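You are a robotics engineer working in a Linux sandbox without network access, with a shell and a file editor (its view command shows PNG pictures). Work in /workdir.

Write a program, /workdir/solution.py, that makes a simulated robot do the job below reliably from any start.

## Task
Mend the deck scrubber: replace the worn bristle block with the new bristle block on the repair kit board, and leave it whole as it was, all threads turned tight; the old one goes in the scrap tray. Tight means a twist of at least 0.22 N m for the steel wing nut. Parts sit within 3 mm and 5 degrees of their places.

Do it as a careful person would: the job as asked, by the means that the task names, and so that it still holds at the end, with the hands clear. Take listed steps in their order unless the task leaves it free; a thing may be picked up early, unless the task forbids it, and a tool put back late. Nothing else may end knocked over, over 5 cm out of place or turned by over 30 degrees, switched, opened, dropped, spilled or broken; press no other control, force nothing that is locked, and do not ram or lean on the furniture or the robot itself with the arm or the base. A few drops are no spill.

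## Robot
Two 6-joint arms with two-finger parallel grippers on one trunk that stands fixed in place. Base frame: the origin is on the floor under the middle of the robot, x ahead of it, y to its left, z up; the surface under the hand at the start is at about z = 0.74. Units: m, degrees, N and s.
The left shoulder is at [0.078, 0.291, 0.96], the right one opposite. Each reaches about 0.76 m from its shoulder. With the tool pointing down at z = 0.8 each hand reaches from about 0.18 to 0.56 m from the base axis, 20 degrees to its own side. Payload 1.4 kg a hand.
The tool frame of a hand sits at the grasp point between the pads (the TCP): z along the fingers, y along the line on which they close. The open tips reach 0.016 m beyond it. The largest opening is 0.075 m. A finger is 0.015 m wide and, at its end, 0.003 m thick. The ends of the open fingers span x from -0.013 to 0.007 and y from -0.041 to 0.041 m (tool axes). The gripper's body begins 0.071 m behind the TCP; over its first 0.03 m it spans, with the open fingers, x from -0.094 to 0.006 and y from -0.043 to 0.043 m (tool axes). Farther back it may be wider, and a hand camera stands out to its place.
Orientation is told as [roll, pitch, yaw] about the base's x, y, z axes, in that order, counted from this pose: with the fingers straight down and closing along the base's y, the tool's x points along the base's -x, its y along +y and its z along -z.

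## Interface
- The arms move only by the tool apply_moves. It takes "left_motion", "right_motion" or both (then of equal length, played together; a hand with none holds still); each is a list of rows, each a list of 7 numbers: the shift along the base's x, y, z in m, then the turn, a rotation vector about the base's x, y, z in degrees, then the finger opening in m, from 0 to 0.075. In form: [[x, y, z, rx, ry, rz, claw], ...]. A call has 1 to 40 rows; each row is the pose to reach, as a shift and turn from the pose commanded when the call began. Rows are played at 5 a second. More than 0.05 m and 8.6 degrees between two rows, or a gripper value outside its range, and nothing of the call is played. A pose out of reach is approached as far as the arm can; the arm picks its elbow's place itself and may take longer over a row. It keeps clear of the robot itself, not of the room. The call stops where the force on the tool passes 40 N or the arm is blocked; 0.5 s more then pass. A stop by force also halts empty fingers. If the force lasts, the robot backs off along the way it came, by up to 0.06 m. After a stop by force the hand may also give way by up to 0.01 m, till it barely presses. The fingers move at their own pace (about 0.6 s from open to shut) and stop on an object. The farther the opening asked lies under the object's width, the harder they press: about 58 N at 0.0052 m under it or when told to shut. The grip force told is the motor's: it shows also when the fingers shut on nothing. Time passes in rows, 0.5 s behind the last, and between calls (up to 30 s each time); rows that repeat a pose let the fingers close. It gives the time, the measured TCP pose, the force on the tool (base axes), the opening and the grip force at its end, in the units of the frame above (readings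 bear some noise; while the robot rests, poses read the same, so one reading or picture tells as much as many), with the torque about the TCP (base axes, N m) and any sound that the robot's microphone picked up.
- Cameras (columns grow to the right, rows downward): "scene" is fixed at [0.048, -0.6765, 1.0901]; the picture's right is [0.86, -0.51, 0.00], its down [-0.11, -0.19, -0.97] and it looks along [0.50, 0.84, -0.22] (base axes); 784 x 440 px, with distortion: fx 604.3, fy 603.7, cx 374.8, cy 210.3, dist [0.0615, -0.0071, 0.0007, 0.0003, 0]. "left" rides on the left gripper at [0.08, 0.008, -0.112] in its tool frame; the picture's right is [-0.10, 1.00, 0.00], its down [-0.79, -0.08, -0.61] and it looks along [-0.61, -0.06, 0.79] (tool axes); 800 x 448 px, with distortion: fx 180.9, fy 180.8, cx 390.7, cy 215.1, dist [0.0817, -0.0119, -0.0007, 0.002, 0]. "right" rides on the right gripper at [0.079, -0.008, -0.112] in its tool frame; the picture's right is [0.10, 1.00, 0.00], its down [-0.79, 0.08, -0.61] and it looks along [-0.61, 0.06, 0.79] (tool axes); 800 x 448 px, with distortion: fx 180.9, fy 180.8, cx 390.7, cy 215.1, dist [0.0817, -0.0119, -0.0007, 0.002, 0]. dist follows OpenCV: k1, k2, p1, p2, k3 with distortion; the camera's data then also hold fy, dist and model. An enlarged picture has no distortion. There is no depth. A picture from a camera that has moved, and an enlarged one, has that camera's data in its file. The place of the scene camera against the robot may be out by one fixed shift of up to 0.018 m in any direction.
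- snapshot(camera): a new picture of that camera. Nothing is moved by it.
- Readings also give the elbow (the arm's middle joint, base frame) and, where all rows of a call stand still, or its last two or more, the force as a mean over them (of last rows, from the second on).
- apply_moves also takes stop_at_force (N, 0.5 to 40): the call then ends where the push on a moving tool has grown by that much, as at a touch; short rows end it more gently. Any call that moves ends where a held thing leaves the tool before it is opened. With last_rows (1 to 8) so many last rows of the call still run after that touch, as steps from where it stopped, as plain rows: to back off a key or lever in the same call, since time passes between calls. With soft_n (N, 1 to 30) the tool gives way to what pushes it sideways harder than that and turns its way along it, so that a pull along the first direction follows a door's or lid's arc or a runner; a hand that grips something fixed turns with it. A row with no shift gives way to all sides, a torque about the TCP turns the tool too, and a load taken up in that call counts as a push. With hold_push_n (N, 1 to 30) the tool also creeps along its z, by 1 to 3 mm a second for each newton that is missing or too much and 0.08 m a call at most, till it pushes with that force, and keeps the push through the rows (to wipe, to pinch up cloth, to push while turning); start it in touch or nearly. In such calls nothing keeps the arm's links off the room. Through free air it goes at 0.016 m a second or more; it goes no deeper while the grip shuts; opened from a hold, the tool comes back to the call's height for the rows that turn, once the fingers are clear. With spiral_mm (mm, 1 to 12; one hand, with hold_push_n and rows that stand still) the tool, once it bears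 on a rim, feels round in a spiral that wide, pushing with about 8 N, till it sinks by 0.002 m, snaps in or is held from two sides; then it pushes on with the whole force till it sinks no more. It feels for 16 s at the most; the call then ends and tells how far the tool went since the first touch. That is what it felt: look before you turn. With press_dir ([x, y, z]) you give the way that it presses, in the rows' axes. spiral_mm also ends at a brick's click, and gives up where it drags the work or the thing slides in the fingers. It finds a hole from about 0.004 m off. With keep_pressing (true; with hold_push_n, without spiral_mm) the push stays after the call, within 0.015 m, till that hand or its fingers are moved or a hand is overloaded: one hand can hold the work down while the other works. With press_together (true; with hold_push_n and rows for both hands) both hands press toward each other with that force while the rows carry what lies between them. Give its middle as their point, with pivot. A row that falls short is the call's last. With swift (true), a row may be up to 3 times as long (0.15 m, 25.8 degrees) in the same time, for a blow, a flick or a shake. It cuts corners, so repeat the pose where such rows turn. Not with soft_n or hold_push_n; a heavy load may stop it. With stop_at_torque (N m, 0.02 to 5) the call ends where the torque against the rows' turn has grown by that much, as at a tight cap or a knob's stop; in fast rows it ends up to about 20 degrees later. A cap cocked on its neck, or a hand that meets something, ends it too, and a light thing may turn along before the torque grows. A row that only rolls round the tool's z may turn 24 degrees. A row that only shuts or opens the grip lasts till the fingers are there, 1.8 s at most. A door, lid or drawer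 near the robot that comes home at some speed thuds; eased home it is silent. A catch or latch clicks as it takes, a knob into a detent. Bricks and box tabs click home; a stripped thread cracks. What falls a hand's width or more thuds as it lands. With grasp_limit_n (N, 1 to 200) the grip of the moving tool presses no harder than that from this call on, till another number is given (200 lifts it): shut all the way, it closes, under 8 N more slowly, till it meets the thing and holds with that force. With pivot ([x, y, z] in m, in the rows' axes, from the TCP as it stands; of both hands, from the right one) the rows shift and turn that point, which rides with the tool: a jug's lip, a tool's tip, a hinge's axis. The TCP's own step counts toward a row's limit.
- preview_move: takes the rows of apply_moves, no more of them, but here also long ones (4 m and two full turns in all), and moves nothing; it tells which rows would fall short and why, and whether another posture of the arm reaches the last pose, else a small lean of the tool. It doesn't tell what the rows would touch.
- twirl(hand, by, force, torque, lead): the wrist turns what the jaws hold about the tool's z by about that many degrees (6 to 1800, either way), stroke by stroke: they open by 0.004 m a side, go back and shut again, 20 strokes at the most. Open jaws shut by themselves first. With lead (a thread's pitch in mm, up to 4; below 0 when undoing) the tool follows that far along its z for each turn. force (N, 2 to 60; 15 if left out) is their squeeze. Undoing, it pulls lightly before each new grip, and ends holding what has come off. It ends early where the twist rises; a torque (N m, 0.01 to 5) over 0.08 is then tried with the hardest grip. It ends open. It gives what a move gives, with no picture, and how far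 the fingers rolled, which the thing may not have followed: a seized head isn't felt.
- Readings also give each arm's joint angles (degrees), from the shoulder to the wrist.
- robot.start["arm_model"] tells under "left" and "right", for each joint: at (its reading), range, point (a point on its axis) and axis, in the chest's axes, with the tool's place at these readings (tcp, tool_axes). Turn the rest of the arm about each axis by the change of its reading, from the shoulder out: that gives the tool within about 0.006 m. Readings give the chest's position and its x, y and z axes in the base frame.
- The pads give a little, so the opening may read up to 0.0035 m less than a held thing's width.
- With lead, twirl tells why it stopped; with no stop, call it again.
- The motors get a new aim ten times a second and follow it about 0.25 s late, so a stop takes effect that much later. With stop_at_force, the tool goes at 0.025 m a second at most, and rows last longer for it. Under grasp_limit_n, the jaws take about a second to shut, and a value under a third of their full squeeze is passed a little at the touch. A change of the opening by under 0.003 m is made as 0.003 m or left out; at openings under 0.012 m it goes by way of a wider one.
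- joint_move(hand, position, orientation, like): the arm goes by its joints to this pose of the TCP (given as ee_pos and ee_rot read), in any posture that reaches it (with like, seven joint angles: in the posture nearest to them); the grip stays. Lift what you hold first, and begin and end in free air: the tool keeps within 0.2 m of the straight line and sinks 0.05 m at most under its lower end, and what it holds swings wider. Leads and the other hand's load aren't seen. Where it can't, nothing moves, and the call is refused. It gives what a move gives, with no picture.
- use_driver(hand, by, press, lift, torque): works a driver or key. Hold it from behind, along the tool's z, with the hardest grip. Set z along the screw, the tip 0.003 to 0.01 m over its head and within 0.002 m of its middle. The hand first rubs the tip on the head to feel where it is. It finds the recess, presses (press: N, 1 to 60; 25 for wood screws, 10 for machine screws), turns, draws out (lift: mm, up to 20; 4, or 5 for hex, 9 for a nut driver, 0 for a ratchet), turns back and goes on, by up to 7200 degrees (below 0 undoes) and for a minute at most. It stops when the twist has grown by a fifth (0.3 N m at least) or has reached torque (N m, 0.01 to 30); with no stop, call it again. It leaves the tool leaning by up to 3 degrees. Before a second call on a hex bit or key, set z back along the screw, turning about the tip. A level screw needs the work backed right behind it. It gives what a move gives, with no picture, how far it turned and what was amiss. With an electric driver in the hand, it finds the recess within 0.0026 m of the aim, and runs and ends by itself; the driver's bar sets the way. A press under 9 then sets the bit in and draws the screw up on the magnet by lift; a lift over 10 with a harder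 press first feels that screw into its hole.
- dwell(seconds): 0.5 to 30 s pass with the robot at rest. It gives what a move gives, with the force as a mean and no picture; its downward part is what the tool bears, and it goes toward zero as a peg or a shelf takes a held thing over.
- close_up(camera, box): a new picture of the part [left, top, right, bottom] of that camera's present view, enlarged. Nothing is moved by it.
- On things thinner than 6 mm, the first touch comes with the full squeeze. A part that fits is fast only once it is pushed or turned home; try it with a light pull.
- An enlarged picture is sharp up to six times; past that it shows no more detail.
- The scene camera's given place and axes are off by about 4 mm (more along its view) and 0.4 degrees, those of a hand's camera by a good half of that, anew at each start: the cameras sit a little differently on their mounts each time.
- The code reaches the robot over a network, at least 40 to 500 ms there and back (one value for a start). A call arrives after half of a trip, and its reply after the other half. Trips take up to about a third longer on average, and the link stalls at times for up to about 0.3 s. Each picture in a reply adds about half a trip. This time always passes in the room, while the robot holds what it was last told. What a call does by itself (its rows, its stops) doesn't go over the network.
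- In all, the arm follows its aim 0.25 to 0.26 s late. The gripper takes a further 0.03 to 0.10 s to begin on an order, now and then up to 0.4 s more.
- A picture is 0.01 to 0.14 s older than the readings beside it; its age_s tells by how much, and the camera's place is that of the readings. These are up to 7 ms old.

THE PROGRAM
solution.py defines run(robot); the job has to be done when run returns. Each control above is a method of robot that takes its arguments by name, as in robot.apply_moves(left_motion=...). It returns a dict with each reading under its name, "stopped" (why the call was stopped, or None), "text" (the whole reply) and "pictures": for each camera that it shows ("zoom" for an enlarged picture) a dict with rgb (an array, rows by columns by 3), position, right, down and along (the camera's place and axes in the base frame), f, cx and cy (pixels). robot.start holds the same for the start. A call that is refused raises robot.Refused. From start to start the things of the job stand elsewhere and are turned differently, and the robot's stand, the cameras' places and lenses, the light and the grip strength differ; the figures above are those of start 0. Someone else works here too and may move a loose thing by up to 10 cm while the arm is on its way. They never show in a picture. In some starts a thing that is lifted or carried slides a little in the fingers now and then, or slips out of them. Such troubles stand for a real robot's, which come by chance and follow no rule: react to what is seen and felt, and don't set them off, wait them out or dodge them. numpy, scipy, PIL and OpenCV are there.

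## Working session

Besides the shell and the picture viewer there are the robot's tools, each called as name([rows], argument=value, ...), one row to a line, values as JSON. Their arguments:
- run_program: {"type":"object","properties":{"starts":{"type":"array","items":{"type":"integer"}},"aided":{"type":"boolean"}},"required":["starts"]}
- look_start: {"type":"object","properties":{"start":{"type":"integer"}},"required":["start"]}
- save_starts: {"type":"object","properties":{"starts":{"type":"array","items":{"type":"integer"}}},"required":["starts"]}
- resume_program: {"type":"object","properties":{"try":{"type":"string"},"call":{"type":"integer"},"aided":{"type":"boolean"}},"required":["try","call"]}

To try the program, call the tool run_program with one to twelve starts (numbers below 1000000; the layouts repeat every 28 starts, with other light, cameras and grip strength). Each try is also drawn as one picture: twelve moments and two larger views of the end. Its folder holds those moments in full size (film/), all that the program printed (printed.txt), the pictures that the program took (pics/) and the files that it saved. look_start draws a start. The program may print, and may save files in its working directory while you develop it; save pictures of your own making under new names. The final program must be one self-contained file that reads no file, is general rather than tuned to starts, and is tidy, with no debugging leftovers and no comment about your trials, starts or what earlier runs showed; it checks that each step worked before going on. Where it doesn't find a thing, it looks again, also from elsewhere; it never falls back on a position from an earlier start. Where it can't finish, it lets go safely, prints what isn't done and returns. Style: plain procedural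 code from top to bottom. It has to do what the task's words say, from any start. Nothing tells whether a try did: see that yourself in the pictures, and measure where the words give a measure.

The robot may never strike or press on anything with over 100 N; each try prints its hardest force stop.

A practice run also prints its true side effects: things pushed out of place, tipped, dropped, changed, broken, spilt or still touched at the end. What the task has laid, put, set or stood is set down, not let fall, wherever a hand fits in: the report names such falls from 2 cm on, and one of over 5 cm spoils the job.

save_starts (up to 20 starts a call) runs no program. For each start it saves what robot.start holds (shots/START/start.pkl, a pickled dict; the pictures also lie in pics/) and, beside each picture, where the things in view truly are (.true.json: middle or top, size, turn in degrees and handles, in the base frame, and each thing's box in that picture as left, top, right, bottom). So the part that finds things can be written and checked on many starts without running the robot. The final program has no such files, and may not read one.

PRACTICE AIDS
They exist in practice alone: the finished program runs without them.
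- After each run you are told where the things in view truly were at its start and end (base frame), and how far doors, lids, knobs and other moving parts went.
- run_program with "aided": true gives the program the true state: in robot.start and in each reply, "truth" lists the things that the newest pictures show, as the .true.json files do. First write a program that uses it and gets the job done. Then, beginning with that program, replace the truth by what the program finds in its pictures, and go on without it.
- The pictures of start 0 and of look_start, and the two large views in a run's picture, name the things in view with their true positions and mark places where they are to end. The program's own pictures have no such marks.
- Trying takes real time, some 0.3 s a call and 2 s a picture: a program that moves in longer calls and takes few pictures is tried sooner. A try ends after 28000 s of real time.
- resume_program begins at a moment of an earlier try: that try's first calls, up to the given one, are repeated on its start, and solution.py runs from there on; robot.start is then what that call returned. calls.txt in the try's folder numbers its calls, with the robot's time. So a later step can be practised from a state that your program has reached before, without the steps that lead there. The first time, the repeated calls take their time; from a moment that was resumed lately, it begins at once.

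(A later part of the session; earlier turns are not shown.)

View /workdir/runs/049_start50030/film.png

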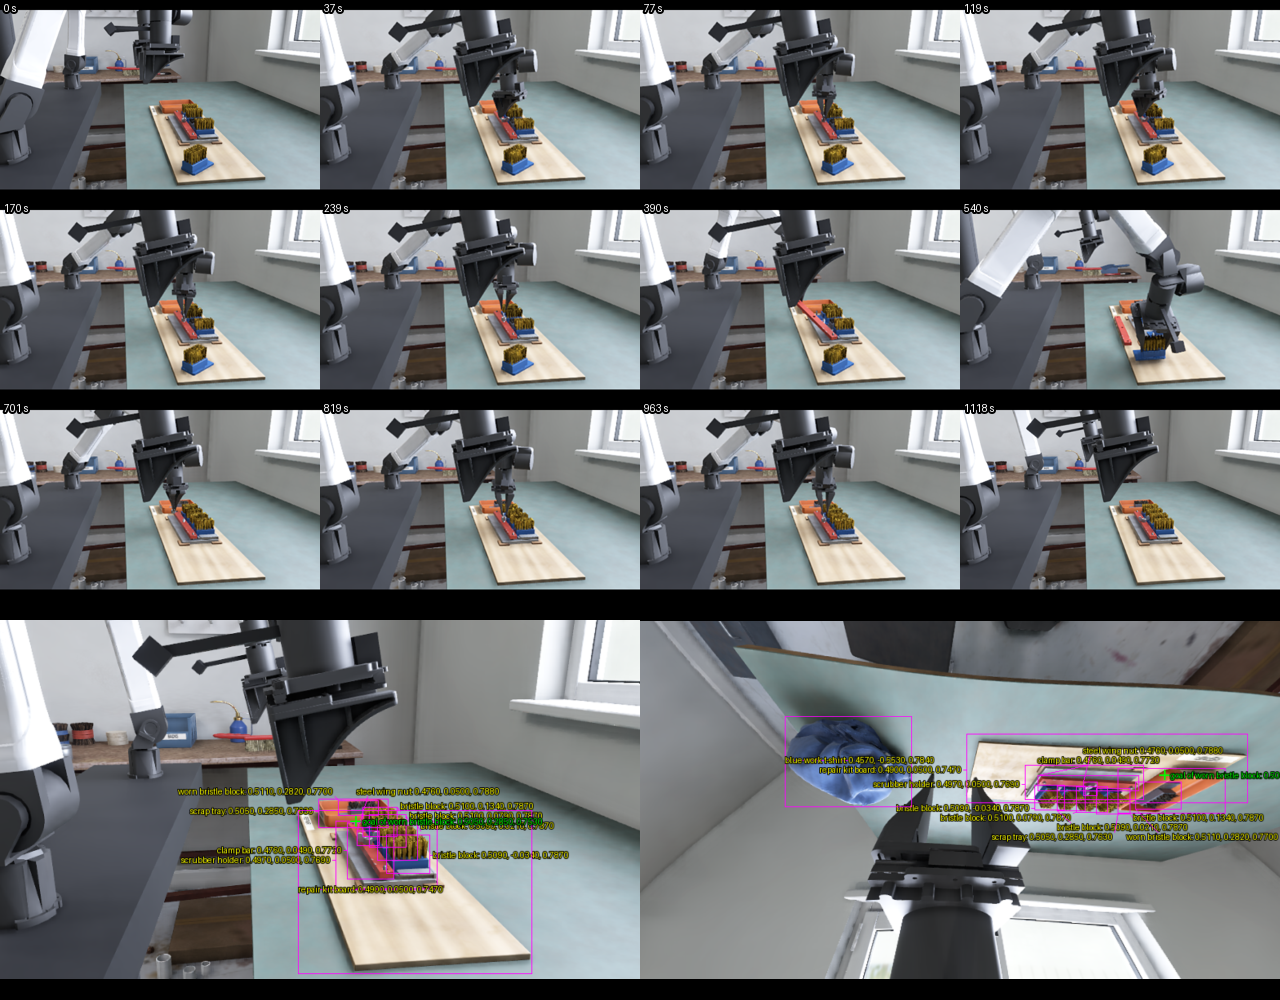

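```bash
cd /workdir/runs; for d in 048_start50022 048_start50027 049_start50024 049_start7023 049_start7026 049_start82; do echo == $d; grep -E "^bar end|^guide|EVENT|MISSED|=====.*bar" $d/notes.txt | sed 's/ lag \[[^]]*\]//; s/ yaw [-0-9.]*//; s/None stopped in//; s/(left hand).*//' | cut -c1-150; done
```

```text
== 048_start50022
===== take_bar_off 398.0
bar end [ 0.   0.  17.5  0.   0.   0. ] t 407.5 tip [  1.04 116.1   22.75] F [ 0.1 -0.1 -0.2] w 21.8 17.7  
guide [-0. 13. 38.] 0.1 t 411.2 tip [  0.47 109.91  71.16] F [-0.4  -0.11 -4.  ] w 21.8 18.0  
guide [-0. 13. 38.] 1.3 t 412.4 tip [ -0.05 112.31  72.79] F [-6.93  1.49 -1.5 ] w 21.8 18.1  
guide [-0. 13. 38.] 3.0 t 413.2 tip [  0.27 111.74  73.56] F [-4.62  1.22 -3.6 ] w 21.8 18.2  
guide [ 6.67 13.   38.  ] 2.6 t 414.6 tip [-26.97 108.69  72.49] F [ 5.91 -0.6  -2.6 ] w 21.8 18.3  
guide [13.33 13.   38.  ] 1.0 t 416.1 tip [-53.21 103.8   72.61] F [ 6.4  -0.09 -1.6 ] w 21.8 18.1  
guide [20. 13. 38.] 0.9 t 417.4 tip [-77.31  96.22  72.26] F [ 5.41 -0.41 -3.5 ] w 21.8 18.3  
guide [20.  -2.5 20. ] 0.6 t 421.2 tip [-80.72 101.71  13.23] F [-0.11  0.9   2.6 ] w 21.8 18.0  
EVENT 269 446.1  row 7 
===== put_bar_back 626.7
EVENT 471 649.9  row 7 
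bar end [-37.79  -9.01  10.12  -1.83 -14.1   20.86] t 711.3 tip [-78.02  99.4    2.42] F [-0.99  0.61  3.1 ] w 23.4 17.8  
EVENT 525 716.5  row 20 
bar end [-40.05  -9.7    9.67  -1.64 -14.11  22.09] t 738.6 tip [-82.52  97.73   2.21] F [-1.2   0.11  2.1 ] w 23.4 18.0  
guide [21.7 13.  38. ] -2.8 t 743.4 tip [-80.98  90.72  70.3 ] F [-0.2  0.  -6.6] w 21.8 18.2  
guide [21.7 13.  38. ] -2.0 t 744.6 tip [-81.65  92.1   71.04] F [-0.6   0.21 -5.1 ] w 21.8 17.8  
guide [21.7 13.  38. ] -1.9 t 745.4 tip [-81.56  91.92  71.63] F [-0.69  0.61 -5.6 ] w 21.8 17.4  
guide [14.47 13.   38.  ] -1.9 t 746.8 tip [-55.98 101.35  73.75] F [-7.58  1.58 -2.4 ] w 21.8 18.4  
guide [ 7.23 13.   38.  ] -0.5 t 748.2 tip [-29.3  107.11  73.89] F [-5.39  0.76 -3.5 ] w 21.8 18.3  
guide [ 0. 13. 38.] 0.1 t 749.8 tip [ -0.11 109.53  74.35] F [ 1.79 -0.82 -3.3 ] w 21.8 17.8  
guide [ 0 13 38] -2.1 t 751.1 tip [ -1.35 106.82  73.4 ] F [ 2.07 -1.93 -3.1 ] w 21.8 18.1  
guide [ 0 13 38] -2.2 t 751.9 tip [ -1.45 106.82  73.4 ] F [ 1.6  -0.32 -4.  ] w 21.8 18.0  
guide [ 0  6 38] -2.2 t 754.8 tip [  0.4  110.91  50.06] F [-0.71 -0.89  1.1 ] w 21.8 17.4  
guide [ 0  6 38] -3.1 t 756.1 tip [  0.57 110.19  48.86] F [ 2.49 -0.53  0.1 ] w 21.8 18.2  
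guide [ 0  6 38] -3.6 t 756.8 tip [  0.45 110.09  48.25] F [-4.79  0.46  0.8 ] w 21.8 17.8  
guide [ 0.  -0.8 38. ] -3.8 t 759.8 tip [  0.34 112.82  20.47] F [-5.8   0.38  1.  ] w 21.8 17.6  
== 048_start50027
===== take_bar_off 431.0
bar end [ 0.   0.  17.5  0.   0.   0. ] t 442.3 tip [ -0.18 115.21  23.34] F [-1.2 -0.6  1.7] w 21.8 21.5  
guide [-0. 13. 38.] -0.7 t 446.3 tip [  0.64 107.51  70.78] F [-0.7  0.3 -3.6] w 21.8 21.1  
guide [-0. 13. 38.] -0.9 t 447.9 tip [  0.65 108.64  71.27] F [-3.11  1.79 -3.8 ] w 21.8 21.0  
guide [-0. 13. 38.] -1.0 t 448.9 tip [ -0.28 108.33  72.27] F [-5.2   0.68 -3.6 ] w 21.8 20.8  
guide [ 6.67 13.   38.  ] -1.0 t 450.4 tip [-27.   106.67  72.39] F [ 6.1  -0.78 -2.8 ] w 21.8 21.3  
guide [13.33 13.   38.  ] -1.0 t 452.3 tip [-52.46 102.35  73.18] F [ 5.91 -2.38 -3.8 ] w 21.8 20.9  
guide [20. 13. 38.] -0.5 t 454.0 tip [-75.41  95.1   74.32] F [ 5.7  -1.48 -4.2 ] w 21.8 21.2  
guide [20.  -2.5 20. ] -0.5 t 458.0 tip [-78.63  99.88  14.8 ] F [-0.3  0.8  1. ] w 21.8 21.8  
===== put_bar_back 691.5
bar end [-37.31  -8.18   9.88  -1.93 -15.03  20.33] t 757.4 tip [-77.27 101.2    1.95] F [-2.5  1.8  2.4] w 23.3 18.9  
EVENT 483 762.3  row 16 
bar end [-40.14  -9.84   9.27  -2.31 -15.17  22.  ] t 787.0 tip [-80.06  99.93   1.23] F [-2.01  2.09  8.9 ] w 21.8 19.1  
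guide [21.49 13.   38.  ] -1.6 t 792.0 tip [-80.94  92.88  70.14] F [ 1.1  -0.59 -5.5 ] w 21.8 24.4  
guide [21.49 13.   38.  ] -1.9 t 793.8 tip [-80.49  92.78  69.87] F [-0.5 -0.7 -4.6] w 21.8 24.2  
guide [21.49 13.   38.  ] -2.0 t 794.7 tip [-80.39  92.58  71.47] F [ 0.61 -0.8  -6.5 ] w 21.8 24.2  
guide [14.32 13.   38.  ] -1.8 t 796.3 tip [-55.37 101.68  74.07] F [-5.7  -0.14 -3.5 ] w 21.8 24.1  
guide [ 7.16 13.   38.  ] -0.2 t 797.8 tip [-28.3  107.4   74.25] F [-6.01  0.96 -4.  ] w 21.8 23.9  
guide [ 0. 13. 38.] 0.3 t 799.4 tip [ -0.07 109.97  73.96] F [-7.6   0.35 -3.9 ] w 21.8 24.2  
guide [ 0 13 38] -1.9 t 801.1 tip [ -0.95 106.98  74.8 ] F [-0.6 -1.6 -2.3] w 21.8 23.9  
guide [ 0 13 38] -1.7 t 802.0 tip [ -0.95 107.05  74.41] F [ 1.2 -1.5 -1.8] w 21.8 24.2  
guide [ 0  6 38] -1.7 t 805.2 tip [ -0.22 111.37  47.37] F [ 0.3 -1.5  0.3] w 21.8 24.4  
guide [ 0  6 38] -3.0 t 806.9 tip [  0.06 110.75  46.81] F [ 3.3  -0.89  0.5 ] w 21.8 24.0  
guide [ 0  6 38] -3.4 t 807.8 tip [  0.06 110.75  46.81] F [ 3.4  -0.99  0.  ] w 21.8 24.2  
guide [ 0.  -0.8 38. ] -3.4 t 811.0 tip [  0.45 113.15  21.66] F [ 0.61 -2.2   0.9 ] w 21.8 23.9  
== 049_start50024
===== take_bar_off 431.2
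bar end [ 0.   0.  17.5  0.   0.   0. ] t 442.1 tip [ -0.27 114.37  22.95] F [0.4  0.01 2.  ] w 21.7 22.7  
EVENT 236 446.7  row 16 
bar end [ 0.   0.  17.5  0.   0.   0. ] t 469.8 tip [ -0.18 114.61  21.7 ] F [-0.41  0.59  1.2 ] w 21.7 22.4  
EVENT 251 472.8  row 7 
bar end [ 0.   0.  17.5  0.   0.   0. ] t 495.6 tip [ -0.03 116.1   22.3 ] F [2.79 0.44 1.  ] w 21.7 23.5  
guide [-0. 13. 38.] 0.1 t 499.5 tip [ -0.5  110.38  70.17] F [-0.81  0.99 -4.2 ] w 21.7 23.7  
guide [-0. 13. 38.] 2.1 t 501.1 tip [ -1.07 111.95  71.07] F [-2.73  1.76 -3.2 ] w 21.7 23.5  
guide [-0. 13. 38.] 2.2 t 501.9 tip [ -0.87 112.32  71.57] F [ 4.91 -0.43 -2.6 ] w 21.7 23.0  
guide [ 6.67 13.   38.  ] 2.7 t 503.4 tip [-28.32 109.49  73.36] F [ 6.31 -0.51 -3.3 ] w 21.7 23.7  
guide [13.33 13.   38.  ] 2.1 t 504.9 tip [-54.19 104.33  74.2 ] F [ 5.71 -0.82 -2.  ] w 21.7 23.4  
guide [20. 13. 38.] 2.0 t 506.7 tip [-78.27  96.93  74.17] F [ 5.21 -0.52 -4.4 ] w 21.7 23.2  
guide [20.  -2.5 20. ] 2.1 t 510.6 tip [-81.07 101.91  14.58] F [-0.71  0.89  2.5 ] w 21.7 24.0  
===== put_bar_back 722.7
bar end [-37.2   -8.48  10.01  -2.09 -14.1   20.43] t 792.2 tip [-78.14 100.61   2.47] F [-0.   0.2  1.6] w 23.2 21.0  
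guide [20.01 13.   38.  ] -1.7 t 796.9 tip [-77.48  95.05  70.28] F [ 1.6 -0.4 -5.7] w 22.0 22.2  
guide [20.01 13.   38.  ] 0.1 t 798.5 tip [-77.46  96.68  70.81] F [ 4.5  -1.39 -3.8 ] w 22.0 22.6  
guide [20.01 13.   38.  ] 0.7 t 799.4 tip [-76.76  96.36  72.2 ] F [ 2.2 -0.5 -6.3] w 22.0 22.2  
guide [13.34 13.   38.  ] 0.6 t 801.0 tip [-52.03 104.25  75.38] F [ 4.1  -1.09 -2.9 ] w 22.0 22.5  
guide [ 6.67 13.   38.  ] 1.7 t 802.5 tip [-27.02 109.22  75.58] F [-5.1  -1.31 -4.3 ] w 22.0 22.6  
guide [ 0. 13. 38.] 2.2 t 804.1 tip [ -0.55 111.11  75.66] F [-7.3  -1.11 -2.5 ] w 22.0 22.4  
guide [ 0 13 38] 0.5 t 805.7 tip [ -0.43 108.93  76.18] F [-5.8 -0.6 -0.8] w 22.0 22.5  
guide [ 0 13 38] 0.5 t 806.5 tip [ -0.41 108.89  75.36] F [ 2.4 -0.3  0.2] w 22.0 21.8  
guide [ 0  6 38] 0.3 t 809.6 tip [ -0.41 113.11  47.42] F [ 2.8 -0.1  0.2] w 22.0 22.2  
guide [ 0  6 38] -1.6 t 811.2 tip [ -0.32 112.4   47.05] F [-4.4 -1.  -1.7] w 22.0 22.4  
guide [ 0  6 38] -1.7 t 812.2 tip [ -0.32 112.4   47.05] F [-3.1 -0.7  0.4] w 22.0 22.0  
guide [ 0.  -0.8 38. ] -1.7 t 815.3 tip [ -0.17 114.14  19.93] F [-5.6  -0.31  1.2 ] w 22.0 22.0  
== 049_start7023
===== take_bar_off 412.9
bar end [ 0.   0.  17.5  0.   0.   0. ] t 423.1 tip [  0.33 114.92  22.64] F [-3.6   0.53 -0.6 ] w 21.9 18.1  
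EVENT 248 427.6  row 15 
bar end [ 0.   0.  17.5  0.   0.   0. ] t 449.2 tip [  0.59 115.14  22.18] F [3.41 0.67 1.9 ] w 21.9 18.3  
EVENT 263 452.6  row 13 
bar end [ 0.   0.  17.5  0.   0.   0. ] t 474.6 tip [  1.36 116.15  22.51] F [2.11 0.25 1.9 ] w 21.9 18.6  
guide [-0. 13. 38.] 0.2 t 478.4 tip [  0.62 110.01  70.81] F [ 1.32  0.67 -5.3 ] w 21.9 18.4  
guide [-0. 13. 38.] 3.0 t 479.8 tip [  0.16 112.63  71.36] F [-2.89  0.27 -4.4 ] w 21.9 19.0  
guide [-0. 13. 38.] 2.9 t 480.6 tip [ -0.17 112.2   72.37] F [-1.28  0.73 -4.4 ] w 21.9 18.7  
guide [ 6.67 13.   38.  ] 2.7 t 482.1 tip [-27.58 110.51  73.56] F [ 8.29 -0.69 -4.2 ] w 21.9 18.4  
guide [13.33 13.   38.  ] 3.0 t 483.5 tip [-54.16 106.36  73.61] F [ 4.9  -0.21 -2.8 ] w 21.9 19.1  
guide [20. 13. 38.] 3.8 t 485.1 tip [-78.77  99.31  73.33] F [ 2.31  0.45 -3.7 ] w 21.9 18.6  
guide [20.  -2.5 20. ] 4.2 t 488.9 tip [-81.38 105.1   13.64] F [-0.48  0.91  2.9 ] w 21.9 18.1  
===== put_bar_back 676.6
bar end [-38.05  -8.39   9.94  -1.81 -14.55  20.75] t 742.8 tip [-78.55 101.4    2.52] F [-2.   -0.38  1.3 ] w 23.2 18.1  
EVENT 537 745.7  row 7 
bar end [-39.72  -9.29   9.68  -1.76 -14.36  21.66] t 767.0 tip [-81.46  99.11   2.37] F [2.8  0.27 3.9 ] w 23.2 18.1  
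guide [21.25 13.   38.  ] -1.9 t 772.0 tip [-80.61  92.16  71.41] F [ 6.89 -1.57 -5.1 ] w 21.9 18.0  
guide [21.25 13.   38.  ] -2.3 t 773.4 tip [-80.31  92.19  70.86] F [ 0.2 -0.1 -7.4] w 21.9 18.0  
guide [21.25 13.   38.  ] -2.3 t 774.2 tip [-80.23  92.01  71.26] F [ 1.79 -0.82 -5.4 ] w 21.9 18.3  
guide [14.17 13.   38.  ] -2.4 t 775.7 tip [-55.72 100.67  73.97] F [-1.42 -2.19 -3.1 ] w 21.9 18.1  
guide [ 7.08 13.   38.  ] -1.1 t 777.1 tip [-29.76 106.1   73.69] F [-5.88  1.56 -3.8 ] w 21.9 18.2  
guide [ 0. 13. 38.] -0.9 t 778.5 tip [ -1.29 108.66  73.7 ] F [-7.2  -0.33 -3.9 ] w 21.9 18.3  
guide [ 0 13 38] -2.6 t 779.9 tip [ -1.45 106.49  73.45] F [ 6.28 -1.28 -4.2 ] w 21.9 18.0  
guide [ 0 13 38] -2.5 t 780.8 tip [ -1.65 106.78  72.45] F [-3.2   0.24 -5.7 ] w 21.9 18.2  
guide [ 0  6 38] -2.5 t 783.8 tip [  0.19 110.44  49.43] F [-0.31 -1.    1.  ] w 21.9 17.8  
guide [ 0  6 38] -3.5 t 785.2 tip [  0.31 110.1   49.84] F [-0.92 -1.79  0.9 ] w 21.9 18.2  
guide [ 0  6 38] -3.6 t 786.0 tip [  0.43 110.44  48.07] F [-2.6   0.33  0.5 ] w 21.9 17.8  
guide [ 0.  -0.8 38. ] -3.5 t 789.0 tip [ -0.13 112.55  20.84] F [-0.9  -0.09  1.7 ] w 21.9 18.0  
== 049_start7026
===== take_bar_off 459.3
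bar end [ 0.   0.  17.5  0.   0.   0. ] t 472.3 tip [ -0.38 115.53  21.68] F [3.8  0.35 1.1 ] w 21.8 21.3  
guide [-0. 13. 38.] -0.5 t 476.4 tip [ -0.29 107.45  70.21] F [ 1.09  0.51 -3.4 ] w 21.8 21.7  
guide [-0. 13. 38.] -1.2 t 478.3 tip [  0.03 108.8   69.92] F [ 3.19  0.74 -3.  ] w 21.8 21.5  
guide [-0. 13. 38.] -1.1 t 479.3 tip [  0.21 108.36  71.63] F [-1.21  0.89 -3.7 ] w 21.8 21.4  
guide [ 6.67 13.   38.  ] -1.2 t 481.0 tip [-26.74 106.33  73.35] F [ 7.39  0.49 -4.2 ] w 21.8 21.5  
guide [13.33 13.   38.  ] -1.1 t 482.7 tip [-52.49 101.3   73.63] F [ 7.01 -0.61 -3.  ] w 21.8 21.5  
guide [20. 13. 38.] -1.4 t 484.3 tip [-75.82  94.14  73.54] F [ 5.2  -0.24 -3.6 ] w 21.8 21.6  
guide [20.  -2.5 20. ] -1.4 t 488.4 tip [-79.15  99.32  15.56] F [-0.71  0.99  2.  ] w 21.8 22.0  
EVENT 266 528.4  row 1 
===== put_bar_back 726.3
bar end [-37.16  -8.26   9.47  -1.83 -14.77  20.38] t 808.9 tip [-76.22 101.54   1.92] F [ 1.3  -0.59  1.8 ] w 23.3 21.2  
guide [19.96 13.   38.  ] -1.4 t 814.0 tip [-74.43  95.12  70.71] F [ 5.51 -2.37 -6.2 ] w 21.8 21.8  
guide [19.96 13.   38.  ] -1.1 t 816.0 tip [-75.32  95.55  70.74] F [-0.1 -0.5 -4.5] w 21.8 22.0  
guide [19.96 13.   38.  ] -1.0 t 817.1 tip [-75.22  95.55  71.15] F [ 0.  -0.5 -5.7] w 21.8 21.8  
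guide [13.3 13.  38. ] -1.0 t 818.7 tip [-52.07 103.12  73.86] F [-5.9  -0.83 -3.6 ] w 21.8 21.7  
guide [ 6.65 13.   38.  ] 0.3 t 820.4 tip [-26.06 108.37  74.04] F [-7.8   0.06 -4.2 ] w 21.8 22.1  
guide [ 0. 13. 38.] 0.9 t 822.0 tip [  0.02 110.37  73.72] F [-7.   -0.63 -5.5 ] w 21.8 21.7  
guide [ 0 13 38] -1.3 t 824.0 tip [ -0.11 107.71  73.81] F [-4.89 -1.12 -3.7 ] w 21.8 21.1  
guide [ 0 13 38] -1.2 t 825.1 tip [  0.27 108.    73.21] F [-4.79 -1.72 -5.  ] w 21.8 21.5  
guide [ 0  6 38] -1.1 t 828.4 tip [ -0.13 111.66  49.51] F [-0.89 -2.   -0.1 ] w 21.8 21.4  
guide [ 0  6 38] -2.7 t 830.4 tip [  0.43 111.07  49.52] F [ 0.41 -1.9  -0.6 ] w 21.8 21.4  
guide [ 0  6 38] -2.6 t 831.4 tip [  0.16 111.08  48.04] F [-0.4 -0.6  0.5] w 21.8 21.2  
guide [ 0.  -0.8 38. ] -2.9 t 834.7 tip [ -0.15 113.25  20.18] F [-0.69 -1.    1.3 ] w 21.8 22.1  
== 049_start82
===== take_bar_off 443.6
bar end [ 0.   0.  17.5  0.   0.   0. ] t 453.4 tip [  1.6  115.51  22.65] F [ 2.21 -0.33 -0.2 ] w 21.7 21.4  
guide [-0. 13. 38.] -0.4 t 457.2 tip [ -0.04 109.99  69.48] F [-0.39 -0.31 -5.  ] w 21.7 21.1  
guide [-0. 13. 38.] 0.0 t 458.7 tip [ -0.51 110.64  72.47] F [-7.9  -0.24 -3.2 ] w 21.7 21.0  
guide [-0. 13. 38.] 1.3 t 459.5 tip [ -1.   108.98  72.67] F [ 3.4  0.  -2.5] w 21.7 21.4  
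guide [ 6.67 13.   38.  ] -0.3 t 460.9 tip [-26.63 106.88  72.97] F [ 7.01 -0.09 -3.5 ] w 21.7 21.5  
guide [13.33 13.   38.  ] -0.7 t 462.4 tip [-50.93 103.1   72.1 ] F [ 7.65 -1.67 -3.6 ] w 21.7 22.2  
guide [20. 13. 38.] -0.4 t 463.8 tip [-75.75  94.44  73.53] F [ 4.71 -0.36 -3.4 ] w 21.7 21.0  
guide [20.  -2.5 20. ] -1.2 t 467.6 tip [-78.78  99.23  14.44] F [-0.91  0.47  1.2 ] w 21.7 21.5  
===== put_bar_back 637.0
bar end [-36.66  -8.4    9.96  -2.14 -13.95  20.15] t 702.8 tip [-75.01 101.53   2.89] F [-0.38 -1.31  2.2 ] w 22.8 18.5  
EVENT 498 707.5  row 19 
bar end [-37.78  -9.65   9.81  -2.02 -14.18  20.93] t 729.2 tip [-78.79  98.53   2.91] F [ 2.92 -1.04 -0.4 ] w 23.2 22.8  
guide [20.51 13.   38.  ] -3.4 t 733.8 tip [-76.79  92.07  70.26] F [ 0.6   0.21 -5.5 ] w 22.0 21.4  
guide [20.51 13.   38.  ] -2.6 t 735.2 tip [-77.72  93.12  70.54] F [-1.93  1.56 -4.4 ] w 22.0 21.6  
guide [20.51 13.   38.  ] -2.5 t 736.0 tip [-77.35  92.59  72.73] F [ 5.32 -0.8  -4.7 ] w 22.0 21.5  
guide [13.67 13.   38.  ] -2.5 t 737.5 tip [-52.78 102.12  74.89] F [-4.99 -0.5  -3.7 ] w 22.0 21.4  
guide [ 6.84 13.   38.  ] -0.2 t 738.9 tip [-27.38 107.88  74.68] F [-8.58 -1.27 -5.7 ] w 22.0 21.7  
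guide [ 0. 13. 38.] 0.8 t 740.3 tip [ -0.67 110.08  74.52] F [-6.71  0.27 -5.3 ] w 22.0 21.2  
guide [ 0 13 38] -2.7 t 742.1 tip [ -0.1  106.08  74.85] F [ 2.42 -0.96 -3.3 ] w 22.0 21.4  
guide [ 0 13 38] -2.6 t 743.0 tip [ -0.1  106.6   73.64] F [ 1.43 -1.78 -3.2 ] w 22.0 21.6  
guide [ 0  6 38] -2.4 t 746.0 tip [  0.45 110.68  48.23] F [-5.37 -1.59  0.2 ] w 22.0 21.7  
guide [ 0  6 38] -4.0 t 747.4 tip [  1.28 109.6   48.9 ] F [ 0.31 -0.5  -0.4 ] w 22.0 21.8  
guide [ 0  6 38] -4.2 t 748.5 tip [  1.48 110.09  47.74] F [ 1.03 -1.58 -1.2 ] w 22.0 22.2  
guide [ 0.  -0.8 38. ] -3.9 t 751.5 tip [  0.08 112.6   21.06] F [-0.08 -1.3   1.1 ] w 22.0 21.5  
```

```bash
cd /workdir/dev/s; sed -n 130,240p f2_bar.py
```

```text
def swing_bar(job, swing):
    """Raise the bar's left end higher than the stud and swing it to this angle. Gives the stance it then has."""
    stance = take_bar_end(job)
    high, there = (stance[0], OVER_STUD, SLANTED), (swing, OVER_STUD, SLANTED)
    guide_bar(job, stance, high, 4)
    hold_bar_at(job, high)
    for first, last in zip(np.linspace(high, there, 4), np.linspace(high, there, 4)[1:]):
        guide_bar(job, first, last, 8)
    return there


def swing_bar_out(job):
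    hand = job.left
    guide_bar(job, swing_bar(job, SWING), (SWING, RESTING + 1, UPRIGHT), 5)
    hand.trim[2] = 0
    lower(hand)
    release(hand, 35, 30)
    job.parts['clamp bar'].pose = hanging(SWING)


def swing_bar_in(job):
    hand, bar = job.left, job.parts['clamp bar']
    high, half, low = swing_bar(job, 0), (0, 6, SLANTED), (0, -0.8, SLANTED)
    for _ in range(3):
        for above, below in ((high, half), (half, low)):
            hold_bar_at(job, above)
            guide_bar(job, above, below, 3)
        if bar.pose[2, 3] < BAR_SEAT + 6:
            bar.pose = swung(0, 0)
            return release(hand, 30, 50)
        guide_bar(job, low, high, 4)
    raise Trouble('the clamp bar does not go down over the stud')


def pick_bar(job):
    """Take the bar by its middle and lift it higher than the pins."""
    hand, bar = job.left, job.parts['clamp bar']
    for hand.claw, depth in ((35, 0), (29, 0), (29, 4)):
        see_bar(job, 24)
        if grasp(hand, raised(unrolled(bar) @ BAR_MIDDLE, -depth), BAR_WIDTH):
            take(hand, bar, BAR_MIDDLE, LOW_VIEW, BAR_SPREAD, lay_bar_aside)
            see_load(hand)
            return lift(hand, BAR_HEIGHT)
    raise Trouble('the fingers do not get hold of the clamp bar')


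def lay_bar_aside(job):
    hand, spot = job.left, place(-77, 0, 0)
    if hand.load.pose[2, 3] < BAR_HEIGHT - 3:
        lift(hand, BAR_HEIGHT)
    haul(hand, level(spot, BAR_HEIGHT))
    set_down(hand, spot, 35)


def hang_bar_on_pin(job):
    hand, bar = job.left, job.parts['clamp bar']
    over = swung(SWING, 0)
    pick_bar(job)
    haul(hand, level(over, BAR_HEIGHT))
    for _ in range(4):
        check_grip(hand)
        for _ in range(4):
            settle(hand, holding(hand, level(over, 38)))
            look(hand)
            see_load(hand)
            miss = carry(bar.pose, (0, -PIN_Y, 0)) - (0, -PIN_Y, 38)
            note('   hole', miss)  # DBG
            if np.linalg.norm(miss * (1, 1, 0.25)) < 1.3:
                break
        move(hand, holding(hand, raised(over, 3)), step=2)
        look(hand)
        see_load(hand)
        if on_pin(bar):
            move(hand, holding(hand, swung(SWING, RESTING)), step=3)
            release(hand, 35, 40)
            bar.pose = hanging(SWING)
            return
        lift(hand, BAR_HEIGHT)
    raise Trouble('the clamp bar does not go onto its pin')


def take_bar_off(job):
    bar = job.parts['clamp bar']
    if not bar.fixed:
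        find_bar(job)
        see_bar(job)
    if on_pin(bar) and stance_of(bar)[0] < SWING - 3:
        swing_bar_out(job)
        see_bar(job)
    if carry(bar.pose, (0, -PIN_Y, 0))[0] > -55 or bar.pose[2, 3] > 5:
        pick_bar(job)
        lay_bar_aside(job)


def put_bar_back(job):
    bar = job.parts['clamp bar']
    find_bar(job)
    see_bar(job)
    if not on_pin(bar):
        hang_bar_on_pin(job)
        see_bar(job)
    if on_pin(bar) and not in_place(bar):
        swing_bar_in(job)
        see_bar(job)
    if not in_place(bar):
        raise Trouble('the clamp bar is not in its place')
```

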